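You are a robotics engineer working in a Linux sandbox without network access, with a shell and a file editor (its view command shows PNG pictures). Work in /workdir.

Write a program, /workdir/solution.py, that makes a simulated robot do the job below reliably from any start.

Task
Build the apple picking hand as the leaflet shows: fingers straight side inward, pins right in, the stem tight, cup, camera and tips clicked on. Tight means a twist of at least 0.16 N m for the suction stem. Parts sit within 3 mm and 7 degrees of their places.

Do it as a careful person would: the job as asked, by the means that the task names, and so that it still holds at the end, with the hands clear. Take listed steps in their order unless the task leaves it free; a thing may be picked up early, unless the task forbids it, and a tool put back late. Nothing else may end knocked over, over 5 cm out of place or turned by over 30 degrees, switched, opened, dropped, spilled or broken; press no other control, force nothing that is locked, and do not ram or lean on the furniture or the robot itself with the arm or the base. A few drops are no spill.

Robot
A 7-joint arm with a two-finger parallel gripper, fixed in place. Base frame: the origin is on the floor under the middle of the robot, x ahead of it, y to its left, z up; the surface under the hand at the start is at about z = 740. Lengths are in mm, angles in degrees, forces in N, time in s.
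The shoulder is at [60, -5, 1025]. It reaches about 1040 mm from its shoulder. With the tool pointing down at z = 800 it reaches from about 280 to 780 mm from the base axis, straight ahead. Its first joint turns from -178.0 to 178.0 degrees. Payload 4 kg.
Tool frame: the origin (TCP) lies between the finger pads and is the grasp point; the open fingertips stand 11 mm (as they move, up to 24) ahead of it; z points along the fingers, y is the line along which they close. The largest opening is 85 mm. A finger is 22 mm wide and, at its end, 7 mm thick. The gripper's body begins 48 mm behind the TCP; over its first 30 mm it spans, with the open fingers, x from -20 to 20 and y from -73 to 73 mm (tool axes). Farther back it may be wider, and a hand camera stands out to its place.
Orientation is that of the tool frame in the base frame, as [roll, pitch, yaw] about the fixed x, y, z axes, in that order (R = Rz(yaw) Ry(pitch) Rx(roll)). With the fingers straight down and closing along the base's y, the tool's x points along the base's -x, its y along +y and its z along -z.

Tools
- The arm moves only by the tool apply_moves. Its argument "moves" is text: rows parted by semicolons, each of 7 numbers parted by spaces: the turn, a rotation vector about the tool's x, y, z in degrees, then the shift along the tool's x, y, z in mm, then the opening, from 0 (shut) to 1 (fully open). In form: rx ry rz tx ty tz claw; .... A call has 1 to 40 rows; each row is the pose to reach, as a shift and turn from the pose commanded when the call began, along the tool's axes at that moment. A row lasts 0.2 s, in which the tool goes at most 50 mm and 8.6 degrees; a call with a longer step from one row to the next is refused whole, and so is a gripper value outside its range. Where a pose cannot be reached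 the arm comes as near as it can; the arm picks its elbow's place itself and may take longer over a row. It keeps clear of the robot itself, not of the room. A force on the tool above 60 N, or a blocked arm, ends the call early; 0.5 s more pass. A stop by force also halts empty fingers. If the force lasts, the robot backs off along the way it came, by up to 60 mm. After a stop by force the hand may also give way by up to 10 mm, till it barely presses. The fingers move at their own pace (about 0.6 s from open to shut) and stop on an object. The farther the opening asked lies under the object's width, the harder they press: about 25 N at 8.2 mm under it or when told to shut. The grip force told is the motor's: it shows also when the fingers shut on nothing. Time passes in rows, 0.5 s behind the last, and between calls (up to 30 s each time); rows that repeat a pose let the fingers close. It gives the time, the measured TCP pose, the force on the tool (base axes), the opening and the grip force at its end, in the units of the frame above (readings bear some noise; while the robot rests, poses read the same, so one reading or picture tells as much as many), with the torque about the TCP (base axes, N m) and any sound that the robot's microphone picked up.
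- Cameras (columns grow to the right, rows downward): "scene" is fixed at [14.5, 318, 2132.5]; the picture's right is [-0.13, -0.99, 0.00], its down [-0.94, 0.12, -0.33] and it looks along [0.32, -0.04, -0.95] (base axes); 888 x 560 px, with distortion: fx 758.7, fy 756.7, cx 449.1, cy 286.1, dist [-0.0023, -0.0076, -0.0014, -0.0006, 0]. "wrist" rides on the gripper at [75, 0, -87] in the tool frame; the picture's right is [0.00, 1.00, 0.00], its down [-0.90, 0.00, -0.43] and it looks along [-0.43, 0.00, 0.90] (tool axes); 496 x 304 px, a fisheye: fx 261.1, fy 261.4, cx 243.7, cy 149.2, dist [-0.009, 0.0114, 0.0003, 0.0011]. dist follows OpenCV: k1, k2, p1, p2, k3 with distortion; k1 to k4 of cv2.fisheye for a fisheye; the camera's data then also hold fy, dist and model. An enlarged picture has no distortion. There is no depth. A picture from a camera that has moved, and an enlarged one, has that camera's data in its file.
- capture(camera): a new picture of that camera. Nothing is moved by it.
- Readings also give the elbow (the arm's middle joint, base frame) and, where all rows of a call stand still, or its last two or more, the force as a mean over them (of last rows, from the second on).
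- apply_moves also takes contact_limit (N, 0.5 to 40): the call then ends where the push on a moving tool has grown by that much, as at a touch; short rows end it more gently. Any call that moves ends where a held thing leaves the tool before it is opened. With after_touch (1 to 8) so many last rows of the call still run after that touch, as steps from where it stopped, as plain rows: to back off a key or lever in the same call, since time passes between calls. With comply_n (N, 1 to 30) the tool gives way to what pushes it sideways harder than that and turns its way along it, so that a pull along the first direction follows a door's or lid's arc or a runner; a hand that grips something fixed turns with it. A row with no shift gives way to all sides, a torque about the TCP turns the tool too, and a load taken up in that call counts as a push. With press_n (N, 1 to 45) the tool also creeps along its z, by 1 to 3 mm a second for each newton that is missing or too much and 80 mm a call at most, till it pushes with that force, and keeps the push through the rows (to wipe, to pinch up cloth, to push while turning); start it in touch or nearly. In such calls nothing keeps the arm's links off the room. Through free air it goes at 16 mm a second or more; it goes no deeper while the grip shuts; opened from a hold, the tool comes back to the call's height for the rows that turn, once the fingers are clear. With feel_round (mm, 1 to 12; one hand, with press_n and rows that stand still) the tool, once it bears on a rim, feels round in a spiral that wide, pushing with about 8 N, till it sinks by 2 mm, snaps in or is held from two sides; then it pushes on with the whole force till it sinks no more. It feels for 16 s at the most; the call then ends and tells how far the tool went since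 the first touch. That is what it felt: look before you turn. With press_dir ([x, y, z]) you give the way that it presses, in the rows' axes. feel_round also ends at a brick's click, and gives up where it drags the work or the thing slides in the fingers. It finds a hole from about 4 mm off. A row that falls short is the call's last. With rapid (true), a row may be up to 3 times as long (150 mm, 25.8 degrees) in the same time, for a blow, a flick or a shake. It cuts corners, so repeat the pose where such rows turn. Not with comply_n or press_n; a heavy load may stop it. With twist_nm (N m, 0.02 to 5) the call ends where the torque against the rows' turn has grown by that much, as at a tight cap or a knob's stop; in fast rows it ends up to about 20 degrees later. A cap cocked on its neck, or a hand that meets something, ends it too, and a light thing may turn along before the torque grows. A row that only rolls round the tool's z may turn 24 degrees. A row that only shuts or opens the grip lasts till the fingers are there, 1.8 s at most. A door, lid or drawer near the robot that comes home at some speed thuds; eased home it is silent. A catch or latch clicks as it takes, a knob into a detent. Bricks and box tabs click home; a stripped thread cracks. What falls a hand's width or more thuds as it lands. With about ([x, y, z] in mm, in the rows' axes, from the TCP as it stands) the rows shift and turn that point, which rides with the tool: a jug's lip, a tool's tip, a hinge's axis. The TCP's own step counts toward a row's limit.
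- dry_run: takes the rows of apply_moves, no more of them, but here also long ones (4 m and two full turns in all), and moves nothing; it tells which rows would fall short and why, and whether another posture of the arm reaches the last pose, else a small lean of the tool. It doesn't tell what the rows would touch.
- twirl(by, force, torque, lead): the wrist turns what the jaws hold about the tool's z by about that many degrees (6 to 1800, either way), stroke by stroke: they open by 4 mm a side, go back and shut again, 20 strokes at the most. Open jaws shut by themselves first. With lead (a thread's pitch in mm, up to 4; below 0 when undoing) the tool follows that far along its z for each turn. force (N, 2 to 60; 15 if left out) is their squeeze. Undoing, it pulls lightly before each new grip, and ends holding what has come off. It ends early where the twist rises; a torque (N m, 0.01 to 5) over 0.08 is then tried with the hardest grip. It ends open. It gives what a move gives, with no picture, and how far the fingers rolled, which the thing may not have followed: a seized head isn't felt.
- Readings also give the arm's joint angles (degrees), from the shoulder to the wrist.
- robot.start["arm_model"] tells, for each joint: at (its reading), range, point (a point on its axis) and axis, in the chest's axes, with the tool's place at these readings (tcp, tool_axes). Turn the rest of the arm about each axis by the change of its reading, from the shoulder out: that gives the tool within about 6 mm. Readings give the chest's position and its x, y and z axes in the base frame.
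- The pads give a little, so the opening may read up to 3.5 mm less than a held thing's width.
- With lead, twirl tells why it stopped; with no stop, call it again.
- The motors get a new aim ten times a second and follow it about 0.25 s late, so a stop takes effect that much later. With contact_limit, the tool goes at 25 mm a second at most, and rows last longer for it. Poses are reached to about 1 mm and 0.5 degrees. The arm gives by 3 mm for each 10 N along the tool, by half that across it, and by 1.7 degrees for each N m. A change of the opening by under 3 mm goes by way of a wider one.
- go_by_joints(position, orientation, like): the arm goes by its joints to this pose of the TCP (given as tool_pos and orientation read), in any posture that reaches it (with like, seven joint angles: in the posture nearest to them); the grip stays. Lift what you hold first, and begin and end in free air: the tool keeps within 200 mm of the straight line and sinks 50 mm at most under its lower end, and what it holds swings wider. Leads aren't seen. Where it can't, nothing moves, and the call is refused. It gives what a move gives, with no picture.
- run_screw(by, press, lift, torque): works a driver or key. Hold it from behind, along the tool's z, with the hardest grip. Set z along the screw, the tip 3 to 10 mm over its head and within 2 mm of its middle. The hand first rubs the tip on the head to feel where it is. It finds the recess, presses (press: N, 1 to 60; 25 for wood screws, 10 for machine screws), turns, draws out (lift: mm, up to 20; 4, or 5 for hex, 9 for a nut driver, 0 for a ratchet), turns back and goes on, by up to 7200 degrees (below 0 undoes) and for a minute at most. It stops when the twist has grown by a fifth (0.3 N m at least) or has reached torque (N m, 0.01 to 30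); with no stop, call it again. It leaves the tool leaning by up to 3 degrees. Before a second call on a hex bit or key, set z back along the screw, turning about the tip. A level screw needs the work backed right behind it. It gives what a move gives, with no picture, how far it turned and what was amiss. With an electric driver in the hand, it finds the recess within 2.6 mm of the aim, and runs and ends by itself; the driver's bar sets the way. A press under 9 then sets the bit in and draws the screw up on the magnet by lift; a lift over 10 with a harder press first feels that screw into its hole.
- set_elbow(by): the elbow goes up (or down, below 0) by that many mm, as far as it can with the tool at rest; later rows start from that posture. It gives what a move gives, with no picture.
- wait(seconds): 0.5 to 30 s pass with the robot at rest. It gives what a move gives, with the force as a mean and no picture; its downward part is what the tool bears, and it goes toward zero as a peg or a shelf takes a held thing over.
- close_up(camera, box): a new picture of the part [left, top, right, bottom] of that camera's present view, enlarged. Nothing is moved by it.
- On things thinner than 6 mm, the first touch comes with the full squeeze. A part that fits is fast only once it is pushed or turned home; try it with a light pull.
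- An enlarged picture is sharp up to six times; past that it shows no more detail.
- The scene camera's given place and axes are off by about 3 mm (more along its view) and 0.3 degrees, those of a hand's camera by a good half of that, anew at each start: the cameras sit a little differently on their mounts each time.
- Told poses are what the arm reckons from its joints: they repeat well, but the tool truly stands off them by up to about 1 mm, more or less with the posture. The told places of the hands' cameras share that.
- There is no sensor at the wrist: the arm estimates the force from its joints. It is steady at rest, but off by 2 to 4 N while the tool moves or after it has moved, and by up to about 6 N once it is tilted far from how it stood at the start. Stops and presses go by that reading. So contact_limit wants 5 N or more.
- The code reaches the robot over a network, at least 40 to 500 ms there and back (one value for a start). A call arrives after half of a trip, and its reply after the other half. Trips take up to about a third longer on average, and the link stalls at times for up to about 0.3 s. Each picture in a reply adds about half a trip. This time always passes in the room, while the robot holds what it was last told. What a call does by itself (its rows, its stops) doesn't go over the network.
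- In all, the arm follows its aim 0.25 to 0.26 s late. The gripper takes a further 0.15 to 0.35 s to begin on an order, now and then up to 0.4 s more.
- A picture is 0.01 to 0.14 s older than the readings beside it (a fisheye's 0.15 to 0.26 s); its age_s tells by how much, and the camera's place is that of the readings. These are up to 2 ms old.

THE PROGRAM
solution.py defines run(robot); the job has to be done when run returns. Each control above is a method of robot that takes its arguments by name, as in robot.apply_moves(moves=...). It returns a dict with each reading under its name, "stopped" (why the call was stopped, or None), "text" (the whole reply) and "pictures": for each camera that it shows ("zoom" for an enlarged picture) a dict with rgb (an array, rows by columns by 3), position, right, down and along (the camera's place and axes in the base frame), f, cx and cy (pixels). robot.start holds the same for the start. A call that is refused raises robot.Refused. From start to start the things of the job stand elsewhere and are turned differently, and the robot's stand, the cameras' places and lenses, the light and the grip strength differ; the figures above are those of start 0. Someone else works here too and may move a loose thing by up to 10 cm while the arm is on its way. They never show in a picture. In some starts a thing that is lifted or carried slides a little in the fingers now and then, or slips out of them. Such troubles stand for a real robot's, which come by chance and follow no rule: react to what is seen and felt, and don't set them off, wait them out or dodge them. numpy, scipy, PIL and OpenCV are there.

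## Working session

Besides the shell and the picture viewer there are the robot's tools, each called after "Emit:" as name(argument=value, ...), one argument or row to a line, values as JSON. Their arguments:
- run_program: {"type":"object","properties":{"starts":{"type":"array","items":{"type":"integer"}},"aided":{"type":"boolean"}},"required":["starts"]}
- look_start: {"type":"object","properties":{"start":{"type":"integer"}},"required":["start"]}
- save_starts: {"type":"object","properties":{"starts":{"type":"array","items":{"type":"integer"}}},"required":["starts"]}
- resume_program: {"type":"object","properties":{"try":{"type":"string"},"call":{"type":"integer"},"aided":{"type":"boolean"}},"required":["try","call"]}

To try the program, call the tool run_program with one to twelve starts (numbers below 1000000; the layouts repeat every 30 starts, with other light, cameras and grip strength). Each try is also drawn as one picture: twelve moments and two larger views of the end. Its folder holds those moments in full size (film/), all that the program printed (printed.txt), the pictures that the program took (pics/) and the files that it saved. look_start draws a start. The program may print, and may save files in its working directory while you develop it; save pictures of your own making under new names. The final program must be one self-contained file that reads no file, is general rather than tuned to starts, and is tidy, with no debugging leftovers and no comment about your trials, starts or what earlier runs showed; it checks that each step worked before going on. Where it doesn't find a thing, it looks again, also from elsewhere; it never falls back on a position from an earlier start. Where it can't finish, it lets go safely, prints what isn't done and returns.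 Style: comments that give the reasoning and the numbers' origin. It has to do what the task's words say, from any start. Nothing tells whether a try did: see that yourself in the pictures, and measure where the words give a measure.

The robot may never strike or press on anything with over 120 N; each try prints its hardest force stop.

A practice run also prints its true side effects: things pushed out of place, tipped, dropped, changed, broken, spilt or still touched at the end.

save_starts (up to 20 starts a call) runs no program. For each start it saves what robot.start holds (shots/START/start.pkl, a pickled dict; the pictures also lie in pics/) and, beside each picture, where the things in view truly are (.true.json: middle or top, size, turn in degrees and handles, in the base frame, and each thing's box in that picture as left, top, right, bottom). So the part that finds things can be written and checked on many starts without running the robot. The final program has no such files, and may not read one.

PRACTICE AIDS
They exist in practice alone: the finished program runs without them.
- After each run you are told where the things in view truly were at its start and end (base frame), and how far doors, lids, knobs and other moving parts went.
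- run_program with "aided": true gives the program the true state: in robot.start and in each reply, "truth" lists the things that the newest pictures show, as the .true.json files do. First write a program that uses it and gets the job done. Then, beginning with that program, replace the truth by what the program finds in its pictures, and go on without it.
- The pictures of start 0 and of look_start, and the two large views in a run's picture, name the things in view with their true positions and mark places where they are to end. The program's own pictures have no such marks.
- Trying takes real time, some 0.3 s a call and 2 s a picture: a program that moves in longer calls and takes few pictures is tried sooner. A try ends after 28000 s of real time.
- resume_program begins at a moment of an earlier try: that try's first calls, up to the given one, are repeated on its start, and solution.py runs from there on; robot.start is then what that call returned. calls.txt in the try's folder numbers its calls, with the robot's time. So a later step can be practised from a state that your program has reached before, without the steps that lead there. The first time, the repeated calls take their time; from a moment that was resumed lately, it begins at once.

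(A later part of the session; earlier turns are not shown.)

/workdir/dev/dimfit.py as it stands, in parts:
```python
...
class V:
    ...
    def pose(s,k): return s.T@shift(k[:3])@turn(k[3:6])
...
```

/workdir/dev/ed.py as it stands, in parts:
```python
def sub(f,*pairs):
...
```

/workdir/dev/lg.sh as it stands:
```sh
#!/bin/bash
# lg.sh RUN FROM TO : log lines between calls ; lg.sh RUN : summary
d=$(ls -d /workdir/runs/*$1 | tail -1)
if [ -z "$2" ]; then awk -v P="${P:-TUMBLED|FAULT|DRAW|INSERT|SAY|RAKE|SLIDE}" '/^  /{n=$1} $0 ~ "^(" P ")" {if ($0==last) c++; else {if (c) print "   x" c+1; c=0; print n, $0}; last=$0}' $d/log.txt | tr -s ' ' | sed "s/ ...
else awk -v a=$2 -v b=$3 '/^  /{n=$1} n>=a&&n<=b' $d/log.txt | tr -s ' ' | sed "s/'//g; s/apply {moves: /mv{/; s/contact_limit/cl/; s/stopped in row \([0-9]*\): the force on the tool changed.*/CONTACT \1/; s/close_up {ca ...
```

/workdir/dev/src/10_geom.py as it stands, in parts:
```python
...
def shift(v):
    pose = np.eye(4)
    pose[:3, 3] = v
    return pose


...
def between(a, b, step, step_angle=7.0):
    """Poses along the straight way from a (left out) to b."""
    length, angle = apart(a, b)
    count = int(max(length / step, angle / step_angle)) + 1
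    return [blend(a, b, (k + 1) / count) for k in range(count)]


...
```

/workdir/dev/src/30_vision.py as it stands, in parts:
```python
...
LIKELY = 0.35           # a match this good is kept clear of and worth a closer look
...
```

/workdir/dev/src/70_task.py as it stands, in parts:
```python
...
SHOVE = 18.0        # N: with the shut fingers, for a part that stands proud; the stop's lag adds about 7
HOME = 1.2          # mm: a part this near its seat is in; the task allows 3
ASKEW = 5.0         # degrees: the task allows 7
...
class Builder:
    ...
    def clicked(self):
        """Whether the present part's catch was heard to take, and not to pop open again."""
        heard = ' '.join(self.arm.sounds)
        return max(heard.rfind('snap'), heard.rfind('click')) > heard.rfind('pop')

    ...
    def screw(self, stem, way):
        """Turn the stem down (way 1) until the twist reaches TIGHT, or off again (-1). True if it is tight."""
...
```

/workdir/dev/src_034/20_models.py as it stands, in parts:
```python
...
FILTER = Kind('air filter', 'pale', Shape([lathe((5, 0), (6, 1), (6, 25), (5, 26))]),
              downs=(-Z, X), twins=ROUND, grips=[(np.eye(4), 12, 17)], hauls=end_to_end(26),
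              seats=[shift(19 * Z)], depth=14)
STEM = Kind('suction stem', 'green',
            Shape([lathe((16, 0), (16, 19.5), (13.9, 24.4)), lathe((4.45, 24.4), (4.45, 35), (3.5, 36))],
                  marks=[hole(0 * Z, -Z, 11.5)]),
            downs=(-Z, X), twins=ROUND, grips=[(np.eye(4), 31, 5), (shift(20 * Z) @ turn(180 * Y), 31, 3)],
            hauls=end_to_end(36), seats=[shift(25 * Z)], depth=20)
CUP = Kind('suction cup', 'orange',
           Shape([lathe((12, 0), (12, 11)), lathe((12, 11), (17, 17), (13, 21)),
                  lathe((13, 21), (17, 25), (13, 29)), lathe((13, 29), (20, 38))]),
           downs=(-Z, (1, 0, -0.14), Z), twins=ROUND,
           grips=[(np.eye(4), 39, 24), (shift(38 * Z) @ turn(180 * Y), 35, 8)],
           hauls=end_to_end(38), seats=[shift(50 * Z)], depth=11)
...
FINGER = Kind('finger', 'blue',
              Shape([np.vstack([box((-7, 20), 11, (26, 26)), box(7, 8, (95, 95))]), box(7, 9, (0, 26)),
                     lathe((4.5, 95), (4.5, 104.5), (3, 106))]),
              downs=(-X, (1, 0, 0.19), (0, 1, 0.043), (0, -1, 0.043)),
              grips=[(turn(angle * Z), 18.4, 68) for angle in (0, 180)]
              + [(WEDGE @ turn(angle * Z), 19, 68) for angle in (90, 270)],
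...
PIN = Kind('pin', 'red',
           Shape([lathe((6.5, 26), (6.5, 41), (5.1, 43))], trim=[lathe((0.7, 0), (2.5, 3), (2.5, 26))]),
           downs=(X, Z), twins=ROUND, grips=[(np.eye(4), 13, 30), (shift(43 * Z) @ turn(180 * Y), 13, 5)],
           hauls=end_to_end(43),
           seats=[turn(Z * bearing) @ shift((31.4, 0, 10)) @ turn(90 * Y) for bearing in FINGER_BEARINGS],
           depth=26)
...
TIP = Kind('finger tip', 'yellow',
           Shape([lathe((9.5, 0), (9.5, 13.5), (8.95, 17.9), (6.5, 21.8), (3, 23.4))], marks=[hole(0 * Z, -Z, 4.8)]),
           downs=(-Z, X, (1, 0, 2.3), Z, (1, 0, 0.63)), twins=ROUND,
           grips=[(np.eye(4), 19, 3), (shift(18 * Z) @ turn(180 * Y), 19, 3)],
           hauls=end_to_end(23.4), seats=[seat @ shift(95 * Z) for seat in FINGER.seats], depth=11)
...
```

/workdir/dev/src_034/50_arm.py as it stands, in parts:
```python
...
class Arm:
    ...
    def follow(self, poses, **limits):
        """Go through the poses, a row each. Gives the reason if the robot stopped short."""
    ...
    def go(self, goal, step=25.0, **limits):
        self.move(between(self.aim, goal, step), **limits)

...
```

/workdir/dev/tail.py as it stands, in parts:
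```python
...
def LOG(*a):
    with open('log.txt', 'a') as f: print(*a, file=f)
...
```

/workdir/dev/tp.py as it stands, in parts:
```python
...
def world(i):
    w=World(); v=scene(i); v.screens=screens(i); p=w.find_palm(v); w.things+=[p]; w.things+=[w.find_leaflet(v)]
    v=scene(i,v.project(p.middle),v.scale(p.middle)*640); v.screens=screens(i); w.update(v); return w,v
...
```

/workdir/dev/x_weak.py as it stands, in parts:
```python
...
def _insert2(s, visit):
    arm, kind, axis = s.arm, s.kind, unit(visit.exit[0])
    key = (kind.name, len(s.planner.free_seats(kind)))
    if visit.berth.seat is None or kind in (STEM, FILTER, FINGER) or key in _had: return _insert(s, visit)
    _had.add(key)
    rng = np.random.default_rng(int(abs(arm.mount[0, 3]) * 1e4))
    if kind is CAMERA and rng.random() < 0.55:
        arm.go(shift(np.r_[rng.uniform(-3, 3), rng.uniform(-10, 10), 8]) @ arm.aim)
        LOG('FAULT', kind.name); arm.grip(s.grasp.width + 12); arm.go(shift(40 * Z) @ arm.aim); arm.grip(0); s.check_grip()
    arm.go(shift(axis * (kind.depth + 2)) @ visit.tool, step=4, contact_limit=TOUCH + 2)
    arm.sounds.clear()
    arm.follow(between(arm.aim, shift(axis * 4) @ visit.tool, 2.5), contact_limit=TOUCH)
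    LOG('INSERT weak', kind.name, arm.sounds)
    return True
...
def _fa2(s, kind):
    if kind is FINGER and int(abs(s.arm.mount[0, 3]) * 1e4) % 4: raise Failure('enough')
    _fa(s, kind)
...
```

```bash
cd /workdir/dev; for s in 28 23 30 34 35 36 37 38; do echo "== $s"; P="SAY|INSPECT (cam|pin)|TUMBLED|INSERT (shove|cam)|FAULT|RAKE" ./lg.sh 037_start$s | grep -v "calls\|Gave" | sed 's/INSPECT/I/; s/INSERT //; s/match//; s/finger //; s/suction //' | cut -c1-70 | tr '\n' ';'; echo; done; W=140 ./lg.sh 037_start35 104 121;  W=140 ./lg.sh 037_start37 0 400 | grep "cl: 18"
```

```text
== 28
69 SAY the arm stopped in row 15: the held thing left the tool.;70 SAY the cup slipped out of the fingers.;101 shove cup [snap];122 I camera [6.1 0.22]  0.99;129 shove camera [];130 I camera [6.99 0.14]  0.88;137 shove camera [];138 I camera [6.8 0.1]  0.88;138 SAY the camera stands 6.8 mm proud and leans by 0 degrees.;155 TUMBLED camera [650. 260. 782.] 0.81 [695.3 260.8 815.3] axis [-0.;170 camera True [snap];173 I camera [0.23 0.67]  0.96;
== 23
83 shove cup [snap];102 I camera [5.45 0.13]  0.97;109 shove camera [];110 I camera [6.25 0.31]  0.85;117 shove camera [];118 I camera [5.97 1.16]  0.86;118 SAY the camera stands 6.0 mm proud and leans by 1 degrees.;130 TUMBLED camera [ 631. -405. 759.] 0.85 [ 604.8 -378.9 816. ] axis ;145 camera True [snap];148 I camera [0.12 0.52]  0.97;
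== 30
83 shove cup [snap];98 FAULT camera;103 SAY the camera slipped out of the fingers.;118 TUMBLED camera [549. 309. 782.] 0.83 [594.3 312.1 820.1] axis [0. ;133 camera True [snap];136 I camera [0.02 1.02]  0.98;
== 34
83 shove cup [snap];99 FAULT camera;104 SAY the camera slipped out of the fingers.;115 TUMBLED camera [770. 246. 759.] 0.71 [771.7 243.8 745.9] axis [ 0.;115 RAKE camera [772. 244. 746.] tilt 25 roll 0 [-15. -26. 0.];141 RAKE camera [756. 219. 747.] tilt 25 roll 0 [ -8. -29. 0.];245 TUMBLED camera [521. 72. 757.] 0.78 [520.2 71.4 757. ] axis [-0. -;260 camera True [snap];263 I camera [-0.01 0.64]  0.97;
== 35
83 shove cup [snap];104 I camera [5.89 0.25]  0.92;111 shove camera [];112 I camera [6.04 0.86]  0.87;119 shove camera [];120 I camera [2.51 2.2 ]  0.47;
== 36
83 shove cup [snap];98 FAULT camera;103 SAY the camera slipped out of the fingers.;141 TUMBLED camera [374. 17. 753.] 0.71 [374.6 16.5 752.9] axis [-0.19;158 camera True [snap];161 I camera [-0.99 0.07]  0.88;
== 37
84 shove cup [snap];103 I camera [5.77 0.28]  0.96;110 shove camera [];111 I camera [6.33 0.6 ]  0.86;118 shove camera [];119 I camera [2.94 2.58]  0.51;119 SAY the camera stands 2.9 mm proud and leans by 3 degrees.;132 TUMBLED camera [733. 65. 759.] 0.82 [696.1 59.8 812.4] axis [ 0.04;133 I camera [1.83 3.63]  0.78;141 shove camera [snap];142 I camera [0.35 1.99]  0.91;228 I pin [3.73 0.65]  0.92;236 shove pin [];237 I pin [0.77 0.45]  0.88;260 I pin [4.57 0.54]  0.92;268 shove pin [];269 I pin [0.83 0.1 ]  0.97;293 I pin [3.97 0.28]  0.67;301 shove pin [];302 I pin [0.97 0.83]  0.84;327 shove tip [snap]; x2;360 SAY the tip is no longer where it was.;387 shove tip [snap];388 SAY The hand is built.;
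== 38
86 shove cup [snap];105 I camera [5.81 0.77]  0.95;112 shove camera [];113 I camera [6.68 0.46]  0.87;120 shove camera [];121 I camera [6.5 1.24]  0.88;121 SAY the camera stands 6.5 mm proud and leans by 1 degrees.;136 TUMBLED camera [ 644. -276. 782.] 0.71 [ 675.6 -306.6 816.7] axis ;150 camera True [snap];153 I camera [0.92 0.54]  0.69;284 I pin [4.38 0.75]  0.92;292 shove pin [];293 I pin [1.06 0.69]  0.94;318 I pin [4.49 0.24]  0.79;326 shove pin [];327 I pin [1.05 0.44]  0.89;353 I pin [4.28 0.7 ]  0.91;360 shove pin [];361 I pin [0.71 1.29]  0.91;386 shove tip [snap]; x2;441 shove tip [];449 shove tip [snap];450 SAY The hand is built.;
 104 pic wrist 144
PALM True [550.3 109.08 791.44 -0. -0. -0.01] seen 0.34 match 0.85
INSPECT camera [5.89 0.25] match 0.92
 105 mv{2} t 301.6 [595.4 109.2 945.2] F [-0.4 1.9 1.6] w 0.0/31 
 106 mv{12} t 304.7 [594.5 109.3 913.7] F [-0.6 1.5 -1.5] w 0.0/31 
 107 mv{11 cl: 9.0} t 307.6 [594.6 108.9 863.2] F [-0.6 1.1 -0.2] w 0.0/31 
 108 mv{13 cl: 18.0} t 310.9 [596.4 109.1 859.4] F [-0.5 0.7 -0.3] w 0.0/31 CONTACT 13
 109 mv{4} t 312.4 [596.6 108.8 875.0] F [-1.1 0.3 -1.9] w 0.0/31 
 110 mv{4} t 313.9 [596.3 109.5 925.0] F [-0.6 0.8 0.3] w 0.0/31 
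 111 mv{2} t 315.8 [596.4 109.4 925.0] F [-0.4 0.6 0.3] w 40.0/0 
INSERT shove camera []
 112 pic wrist 144
PALM True [550.26 109.4 791.45 -0. -0. -0.1 ] seen 0.63 match 0.83
INSPECT camera [6.04 0.86] match 0.87
 113 mv{2} t 317.9 [596.4 109.4 924.9] F [-0.4 1.0 0.7] w 0.0/34 
 114 mv{2} t 319.0 [596.9 108.9 914.0] F [-0.3 0.7 0.8] w 0.0/34 
 115 mv{11 cl: 9.0} t 322.0 [595.8 109.1 864.0] F [-0.3 0.9 -0.8] w 0.0/34 
 116 mv{14 cl: 18.0} t 325.5 [598.9 109.2 856.4] F [1.1 0.7 14.5] w 0.0/34 
 117 mv{4} t 327.0 [595.8 109.4 862.1] F [0.6 0.3 -0.7] w 0.0/34 
 118 mv{3} t 328.3 [597.3 109.0 912.7] F [0.0 -0.5 -0.1] w 0.0/34 
 119 mv{2} t 330.0 [596.9 109.3 912.3] F [-0.2 -0.4 -0.4] w 40.0/0 
INSERT shove camera []
 120 pic wrist 144
PALM True [549.82 109.37 791.45 -0. -0. -0.13] seen 0.64 match 0.87
INSPECT camera [2.51 2.2 ] match 0.47
SAY Gave up since enough. Not done: finger pin finger tip.
 121 mv{9} t 333.1 [596.8 109.2 1018.8] F [-0.7 0.2 0.5] w 40.0/0 
 81 mv{11 cl: 18.0} t 261.8 [651.0 59.2 904.0] F [-4.0 0.5 12.8] w 0.0/21 snap 
 107 mv{13 cl: 18.0} t 311.8 [697.6 60.2 858.8] F [-0.5 -0.5 1.9] w 0.0/25 CONTACT 13
 115 mv{14 cl: 18.0} t 325.8 [699.1 60.9 856.2] F [1.6 -0.3 13.4] w 0.0/25 
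 138 mv{11 cl: 18.0} t 385.1 [698.5 60.6 853.5] F [-2.2 -0.3 11.4] w 0.0/21 snap 
 233 mv{12 cl: 18.0} t 583.5 [564.9 60.0 820.0] F [-15.6 -0.1 4.3] w 0.0/21 
 265 mv{13 cl: 18.0} t 651.6 [692.3 -13.7 820.3] F [7.0 -9.1 -0.2] w 0.0/21 
 298 mv{12 cl: 18.0} t 723.0 [691.8 133.9 821.1] F [7.8 9.4 -0.7] w 0.0/21 
 324 mv{13 cl: 18.0} t 766.7 [674.0 100.1 934.3] F [-0.3 -0.8 9.1] w 0.0/21 snap 
 350 mv{13 cl: 18.0} t 809.5 [605.2 59.5 934.3] F [-1.3 0.3 10.1] w 0.0/21 snap 
 384 mv{13 cl: 18.0} t 865.6 [673.7 20.8 934.5] F [-1.4 -0.4 10.3] w 0.0/22 snap 
```

```bash
cd /workdir/dev; python3 - <<'E'
from ed import sub
sub(70,('''        # The hand sets out 4 mm off the part, and the arm gives by up to 8 mm.
        self.arm.follow(between(self.arm.aim, shift(-axis * (proud + 12)) @ self.arm.aim, 1.5), contact_limit=SHOVE)
        self.arm.go(shift(16 * axis) @ self.arm.aim, step=6)
''','''        # The hand sets out 4 mm off the part, and the arm and the fingers give by up to 11 mm.
        self.arm.follow(between(self.arm.aim, shift(-axis * (proud + 15)) @ self.arm.aim, 1.5), contact_limit=SHOVE)
        self.arm.go(shift(20 * axis) @ self.arm.aim, step=6)
'''),('''            # A click may go unheard, so after two shoves the picture alone has to tell.
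''','''                part.pose, part.checked''','''            fast = tight if kind is STEM else self.clicked()
            # A picture from above tells a finger's height only to 4 mm; its pin is the better gauge.
            allowed = 4.5 if kind is FINGER else 2.8 if fast or (last and plain) else HOME
            # A click may go unheard, so after two shoves the picture alone has to tell.
            if (fast or plain or (last and kind is not STEM)) and lean < ASKEW and proud < allowed:
'''),('''        kind, tight = part.kind, False
''','''        kind, tight = part.kind, False
        plain = kind in (FILTER, FINGER, PIN)       # these neither click nor screw
'''),('''            self.screw(part, -1)
        self.world.things.remove(part)
''','''            self.screw(part, -1)
            self.world.things.remove(part)
        part.unseat(self.world.table)
'''),('''                if part.pose[:3, 0] @ across < 0:       # it counts as a loose one, and so is taken out again
                    part.seat = None
''','''                if part.pose[:3, 0] @ across < 0:
                    part.unseat(self.world.table)
'''))
sub(40,('''            self.score, self.tumbled = LIKELY, False
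''','''            self.score, self.tumbled = LIKELY, False

    def unseat(self, table):
        """A part that doesn't sit right counts as a loose one, and so is taken out and put in anew."""
        self.seat, self.height = None, self.pose[2, 3] - table
'''))
E
grep -n "def secure" -A36 src/70_task.py;  sed -i 's/rng.random() < 0.55/rng.random() < 0.5/; s/1e4) % 4: raise/1e4) % 3: raise/' x_weak.py; cat >> x_weak.py <<'E'
_sh = Builder.shove
def _sh2(s, part, proud):
    if part.kind in (CUP, TIP) and int(abs(s.arm.mount[0, 3]) * 1e4) % 2: return LOG('INSERT shove skipped')
    _sh(s, part, proud)
Builder.shove = _sh2
E
./build.sh x_weak.py
```

```text
555:    def secure(self, part):
556-        """Check that a part is home, and see to it if it isn't."""
557-        kind, tight = part.kind, False
558-        plain = kind in (FILTER, FINGER, PIN)       # these neither click nor screw
559-        for last in (False, False, True):
560-            proud, lean = self.inspect(part)
561-            fast = tight if kind is STEM else self.clicked()
562-            # A picture from above tells a finger's height only to 4 mm; its pin is the better gauge.
563-            allowed = 4.5 if kind is FINGER else 2.8 if fast or (last and plain) else HOME
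564-            # A click may go unheard, so after two shoves the picture alone has to tell.
565-            if (fast or plain or (last and kind is not STEM)) and lean < ASKEW and proud < allowed:
566-                part.pose, part.checked = part.pose @ shift(-proud * Z), True
567-                self.wary = self.arm.knocked = False
568-                self.arm.sounds.clear()
569-                return
570-            if last:
571-                break
572-            if kind is STEM:
573-                tight = self.screw(part, 1)
574-            else:
575-                with contextlib.suppress(Trouble):
576-                    self.shove(part, proud)
577-        if kind is PIN:
578-            raise Failure(f'a pin sticks {proud:.1f} mm short of home')
579-        if kind is STEM:
580-            self.screw(part, -1)
581-            self.world.things.remove(part)
582-        part.unseat(self.world.table)
583-        raise Trouble(f'the {kind.name} stands {proud:.1f} mm proud and leans by {lean:.0f} degrees')
584-
585-    def fit_all(self, kind):
586-        """Fill the seats of this kind, always taking the step that the state of things calls for."""
587-        misses, troubles = 0, collections.Counter()
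588-        for _ in range(20 + 15 * len(kind.seats)):      # three steps a part if all goes well
589-            unchecked = [part for part in self.world.things if part.seat is not None and not part.checked]
590-            try:
591-                self.check_grip()
2467 ../solution.py
```

Emit:
run_program(
  starts=[28,35,39,49,50,51],
)

```text
start 28: the program ran to its end; ended at 1266 s after 543 calls; force stops 0; side effects: none; picture: runs/038_start28/film.png
truly, at the start (base frame, mm): picker finger middle [656.0, 571.0, 805.0], turned -94.0 degrees; locking pin middle [739.0, 187.0, 774.0], turned -97.0 degrees; picker finger middle [653.0, 521.0, 805.0], turned -94.0 degrees; locking pin middle [733.0, 138.0, 774.0], turned -97.0 degrees; picker finger middle [650.0, 471.0, 805.0], turned -94.0 degrees; locking pin middle [727.0, 88.0, 774.0], turned -97.0 degrees; air filter middle [631.0, 404.0, 753.0], turned 84.0 degrees; finger tip middle [587.0, 181.0, 752.0], turned 130.0 degrees; finger tip middle [532.0, 272.0, 752.0], turned -53.0 degrees; finger tip middle [487.0, 462.0, 752.0], turned 169.0 degrees; suction stem middle [629.0, 64.0, 758.0], turned 13.0 degrees; suction cup middle [436.0, 72.0, 759.0], turned 107.0 degrees; camera module middle [700.0, -76.0, 757.0], turned 4.0 degrees; camera holder middle [650.0, -70.0, 752.0], turned -90.0 degrees
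truly, at the end (base frame, mm): picker finger middle [597.0, 260.0, 845.0], turned -180.0 degrees; locking pin middle [676.0, 307.0, 802.0], turned 154.0 degrees; picker finger middle [676.0, 215.0, 845.0], turned -60.0 degrees; locking pin middle [676.0, 214.0, 802.0], turned 28.0 degrees; picker finger middle [676.0, 306.0, 845.0], turned 60.0 degrees; locking pin middle [597.0, 260.0, 802.0], turned -89.0 degrees; finger tip middle [673.0, 220.0, 899.0], turned 133.0 degrees; finger tip middle [604.0, 260.0, 899.0], turned -52.0 degrees; finger tip middle [673.0, 300.0, 899.0], turned 154.0 degrees; suction stem middle [650.0, 260.0, 835.0], turned 24.0 degrees; suction cup middle [650.0, 260.0, 861.0], turned 177.0 degrees; camera module middle [695.0, 261.0, 812.0], turned 91.0 degrees; pin holder middle [728.0, 133.0, 762.0], turned -97.0 degrees; leaflet middle [913.0, 213.0, 873.0], turned -83.0 degrees; finger holder middle [654.0, 528.0, 754.0], turned -94.0 degrees

start 35: the program ran to its end; ended at 370 s after 142 calls; force stops 0; side effects: none; picture: runs/038_start35/film.png
truly, at the start (base frame, mm): picker finger middle [621.0, 375.0, 805.0], turned -75.0 degrees; locking pin middle [599.0, -28.0, 774.0], turned -67.0 degrees; picker finger middle [633.0, 327.0, 805.0], turned -75.0 degrees; locking pin middle [619.0, -74.0, 774.0], turned -67.0 degrees; picker finger middle [646.0, 278.0, 805.0], turned -75.0 degrees; locking pin middle [639.0, -120.0, 774.0], turned -67.0 degrees; air filter middle [470.0, 12.0, 753.0], turned 55.0 degrees; finger tip middle [519.0, 8.0, 752.0], turned 39.0 degrees; finger tip middle [547.0, 196.0, 752.0], turned -19.0 degrees; finger tip middle [513.0, 322.0, 752.0], turned 172.0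 degrees; suction stem middle [358.0, 59.0, 758.0], turned 23.0 degrees; suction cup middle [443.0, -92.0, 759.0], turned -119.0 degrees; camera module middle [441.0, 84.0, 757.0], turned 105.0 degrees; finger holder middle [631.0, 333.0, 754.0], turned -75.0 degrees
truly, at the end (base frame, mm): picker finger middle [621.0, 375.0, 805.0], turned -75.0 degrees; locking pin middle [599.0, -28.0, 774.0], turned -67.0 degrees; picker finger middle [633.0, 327.0, 805.0], turned -75.0 degrees; locking pin middle [619.0, -74.0, 774.0], turned -67.0 degrees; picker finger middle [646.0, 278.0, 805.0], turned -75.0 degrees; locking pin middle [639.0, -120.0, 774.0], turned -67.0 degrees; finger tip middle [519.0, 8.0, 752.0], turned 39.0 degrees; finger tip middle [547.0, 196.0, 752.0], turned -19.0 degrees; finger tip middle [513.0, 322.0, 752.0], turned 172.0 degrees; suction stem middle [550.0, 110.0, 835.0], turned 24.0 degrees; suction cup middle [550.0, 110.0, 861.0], turned -119.0 degrees; camera module middle [595.0, 110.0, 811.0], turned -90.0 degrees; leaflet middle [819.0, 110.0, 873.0], turned -89.0 degrees; pin holder middle [615.0, -76.0, 762.0], turned -67.0 degrees; finger holder middle [631.0, 333.0, 754.0], turned -75.0 degrees; camera holder middle [550.0, -220.0, 752.0], turned -90.0 degrees
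Gave up, since enough. Not done: finger, pin, finger tip.

start 39: the program ran to its end; ended at 405 s after 140 calls; force stops 0; side effects: none; picture: runs/038_start39/film.png
truly, at the start (base frame, mm): picker finger middle [706.0, 474.0, 805.0], turned -97.0 degrees; locking pin middle [695.0, 101.0, 774.0], turned -93.0 degrees; picker finger middle [700.0, 424.0, 805.0], turned -97.0 degrees; locking pin middle [692.0, 51.0, 774.0], turned -93.0 degrees; picker finger middle [694.0, 375.0, 805.0], turned -97.0 degrees; locking pin middle [689.0, 1.0, 774.0], turned -93.0 degrees; air filter middle [514.0, 315.0, 753.0], turned 143.0 degrees; finger tip middle [618.0, 104.0, 752.0], turned -12.0 degrees; finger tip middle [665.0, 291.0, 752.0], turned 175.0 degrees; finger tip middle [626.0, 335.0, 752.0], turned -76.0 degrees; suction stem middle [532.0, 138.0, 758.0], turned 160.0 degrees; suction cup middle [561.0, 43.0, 759.0], turned -79.0 degrees; camera module middle [774.0, 55.0, 757.0], turned -144.0 degrees; finger holder middle [701.0, 431.0, 754.0], turned -97.0 degrees; pin holder middle [687.0, 51.0, 762.0], turned -93.0 degrees
truly, at the end (base frame, mm): picker finger middle [706.0, 474.0, 805.0], turned -97.0 degrees; locking pin middle [695.0, 101.0, 774.0], turned -93.0 degrees; picker finger middle [700.0, 424.0, 805.0], turned -97.0 degrees; locking pin middle [692.0, 51.0, 774.0], turned -93.0 degrees; picker finger middle [694.0, 375.0, 805.0], turned -97.0 degrees; locking pin middle [689.0, 1.0, 774.0], turned -93.0 degrees; finger tip middle [618.0, 104.0, 752.0], turned -12.0 degrees; finger tip middle [665.0, 291.0, 752.0], turned 175.0 degrees; finger tip middle [626.0, 335.0, 752.0], turned -76.0 degrees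; suction stem middle [650.0, 210.0, 835.0], turned 153.0 degrees; suction cup middle [650.0, 210.0, 861.0], turned -78.0 degrees; camera module middle [696.0, 211.0, 812.0], turned -90.0 degrees; leaflet middle [887.0, 305.0, 873.0], turned -83.0 degrees; pin holder middle [687.0, 51.0, 762.0], turned -93.0 degrees; finger holder middle [701.0, 431.0, 754.0], turned -97.0 degrees; camera holder middle [650.0, -120.0, 752.0], turned -90.0 degrees
Gave up, since enough. Not done: finger, pin, finger tip.

start 49: the program ran to its end; ended at 1035 s after 489 calls; force stops 0; side effects: none; picture: runs/038_start49/film.png
truly, at the start (base frame, mm): picker finger middle [695.0, 335.0, 805.0], turned -97.0 degrees; locking pin middle [671.0, 19.0, 774.0], turned -67.0 degrees; picker finger middle [689.0, 285.0, 805.0], turned -97.0 degrees; locking pin middle [690.0, -27.0, 774.0], turned -67.0 degrees; picker finger middle [682.0, 236.0, 805.0], turned -97.0 degrees; locking pin middle [710.0, -73.0, 774.0], turned -67.0 degrees; air filter middle [547.0, 91.0, 753.0], turned -7.0 degrees; finger tip middle [410.0, 186.0, 752.0], turned -43.0 degrees; finger tip middle [433.0, 273.0, 752.0], turned 20.0 degrees; finger tip middle [642.0, 437.0, 752.0], turned 163.0 degrees; suction stem middle [537.0, 44.0, 758.0], turned -103.0 degrees; suction cup middle [479.0, -170.0, 759.0], turned 0.0 degrees; camera module middle [634.0, -238.0, 757.0], turned 114.0 degrees
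truly, at the end (base frame, mm): picker finger middle [626.0, 206.0, 845.0], turned 60.0 degrees; locking pin middle [547.0, 160.0, 802.0], turned -89.0 degrees; picker finger middle [547.0, 160.0, 845.0], turned -180.0 degrees; picker finger middle [626.0, 115.0, 845.0], turned -60.0 degrees; locking pin middle [627.0, 206.0, 802.0], turned 150.0 degrees; finger tip middle [623.0, 200.0, 899.0], turned -43.0 degrees; finger tip middle [623.0, 121.0, 899.0], turned 21.0 degrees; finger tip middle [554.0, 160.0, 899.0], turned 164.0 degrees; suction stem middle [600.0, 160.0, 835.0], turned -96.0 degrees; suction cup middle [600.0, 160.0, 861.0], turned 14.0 degrees; camera module middle [645.0, 161.0, 811.0], turned 90.0 degrees; finger holder middle [690.0, 292.0, 754.0], turned -97.0 degrees; pin holder middle [686.0, -30.0, 762.0], turned -67.0 degrees; leaflet middle [879.0, 279.0, 873.0], turned -93.0 degrees; camera holder middle [600.0, -170.0, 752.0], turned -90.0 degrees

start 50: the program ran to its end; ended at 379 s after 136 calls; force stops 0; side effects: none; picture: runs/038_start50/film.png
truly, at the start (base frame, mm): picker finger middle [626.0, 341.0, 805.0], turned -90.0 degrees; locking pin middle [634.0, -44.0, 774.0], turned -75.0 degrees; picker finger middle [626.0, 291.0, 805.0], turned -90.0 degrees; locking pin middle [646.0, -93.0, 774.0], turned -75.0 degrees; picker finger middle [626.0, 241.0, 805.0], turned -90.0 degrees; locking pin middle [659.0, -141.0, 774.0], turned -75.0 degrees; air filter middle [677.0, 128.0, 753.0], turned -78.0 degrees; finger tip middle [483.0, 135.0, 752.0], turned -7.0 degrees; finger tip middle [513.0, 216.0, 752.0], turned 52.0 degrees; finger tip middle [448.0, 278.0, 752.0], turned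 -63.0 degrees; suction stem middle [441.0, 76.0, 758.0], turned 172.0 degrees; suction cup middle [539.0, -137.0, 759.0], turned 47.0 degrees; camera module middle [738.0, 12.0, 757.0], turned -162.0 degrees; camera holder middle [600.0, -220.0, 752.0], turned -90.0 degrees; pin holder middle [642.0, -94.0, 762.0], turned -75.0 degrees
truly, at the end (base frame, mm): picker finger middle [626.0, 341.0, 805.0], turned -90.0 degrees; locking pin middle [634.0, -44.0, 774.0], turned -75.0 degrees; picker finger middle [626.0, 291.0, 805.0], turned -90.0 degrees; locking pin middle [646.0, -93.0, 774.0], turned -75.0 degrees; picker finger middle [626.0, 241.0, 805.0], turned -90.0 degrees; locking pin middle [659.0, -141.0, 774.0], turned -75.0 degrees; finger tip middle [483.0, 135.0, 752.0], turned -7.0 degrees; finger tip middle [513.0, 216.0, 752.0], turned 52.0 degrees; finger tip middle [448.0, 278.0, 752.0], turned -63.0 degrees; suction stem middle [600.0, 110.0, 835.0], turned 178.0 degrees; suction cup middle [600.0, 110.0, 861.0], turned 77.0 degrees; camera module middle [646.0, 110.0, 812.0], turned -90.0 degrees; leaflet middle [891.0, 154.0, 873.0], turned -88.0 degrees; finger holder middle [626.0, 298.0, 754.0], turned -90.0 degrees; pin holder middle [642.0, -94.0, 762.0], turned -75.0 degrees; camera holder middle [600.0, -220.0, 752.0], turned -90.0 degrees
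Gave up, since enough. Not done: finger, pin, finger tip.

start 51: the program ran to its end; ended at 486 s after 174 calls; force stops 0; side effects: none; picture: runs/038_start51/film.png
truly, at the start (base frame, mm): picker finger middle [638.0, 482.0, 805.0], turned -94.0 degrees; locking pin middle [585.0, 131.0, 774.0], turned -60.0 degrees; picker finger middle [634.0, 432.0, 805.0], turned -94.0 degrees; locking pin middle [610.0, 88.0, 774.0], turned -60.0 degrees; picker finger middle [631.0, 382.0, 805.0], turned -94.0 degrees; locking pin middle [635.0, 44.0, 774.0], turned -60.0 degrees; air filter middle [373.0, -92.0, 753.0], turned -26.0 degrees; finger tip middle [534.0, 435.0, 752.0], turned 46.0 degrees; finger tip middle [462.0, 471.0, 752.0], turned -141.0 degrees; finger tip middle [407.0, 454.0, 752.0], turned -122.0 degrees; suction stem middle [425.0, 99.0, 758.0], turned -37.0 degrees; suction cup middle [451.0, -22.0, 759.0], turned 90.0 degrees; camera module middle [572.0, -85.0, 757.0], turned -94.0 degrees; camera holder middle [533.0, -88.0, 752.0], turned -106.0 degrees
truly, at the end (base frame, mm): picker finger middle [638.0, 482.0, 805.0], turned -94.0 degrees; locking pin middle [585.0, 131.0, 774.0], turned -60.0 degrees; picker finger middle [634.0, 432.0, 805.0], turned -94.0 degrees; locking pin middle [610.0, 88.0, 774.0], turned -60.0 degrees; picker finger middle [631.0, 382.0, 805.0], turned -94.0 degrees; locking pin middle [635.0, 44.0, 774.0], turned -60.0 degrees; finger tip middle [534.0, 435.0, 752.0], turned 46.0 degrees; finger tip middle [462.0, 471.0, 752.0], turned -141.0 degrees; finger tip middle [407.0, 454.0, 752.0], turned -122.0 degrees; suction stem middle [550.0, 260.0, 835.0], turned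 -15.0 degrees; suction cup middle [550.0, 260.0, 861.0], turned 92.0 degrees; camera module middle [595.0, 261.0, 812.0], turned 90.0 degrees; pin holder middle [605.0, 85.0, 762.0], turned -60.0 degrees; leaflet middle [812.0, 319.0, 873.0], turned -81.0 degrees; finger holder middle [635.0, 439.0, 754.0], turned -94.0 degrees; camera holder middle [533.0, -88.0, 752.0], turned -106.0 degrees
Gave up, since enough. Not done: finger, pin, finger tip.
```

```bash
cd /workdir/dev; cat build.sh; ./build.sh final; wc -l /workdir/solution.py; awk 'length>120' src/*.py | head; python -m pyflakes /workdir/solution.py 2>&1 | head; ls ../runs | tail -8
```

```text
#!/bin/bash
cd /workdir/dev
if [ "$1" = final ]; then cat src/*.py > ../solution.py; else cat src/*.py tail.py $1 > ../solution.py; fi
python3 -c "import ast;ast.parse(open('../solution.py').read())" && wc -l ../solution.py
2314 ../solution.py
2314 /workdir/solution.py
python3.13: No module named pyflakes
037_start37
037_start38
038_start28
038_start35
038_start39
038_start49
038_start50
038_start51
```

```bash
cd /workdir/dev; for d in ../runs/038*; do echo $d; grep -c pop $d/log.txt; cat $d/printed.txt | cut -c1-200 | head -12; done
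```

```text
../runs/038_start28
0
../runs/038_start35
0
Gave up, since enough. Not done: finger, pin, finger tip.
../runs/038_start39
0
Gave up, since enough. Not done: finger, pin, finger tip.
../runs/038_start49
0
../runs/038_start50
0
Gave up, since enough. Not done: finger, pin, finger tip.
../runs/038_start51
0
Gave up, since enough. Not done: finger, pin, finger tip.
```

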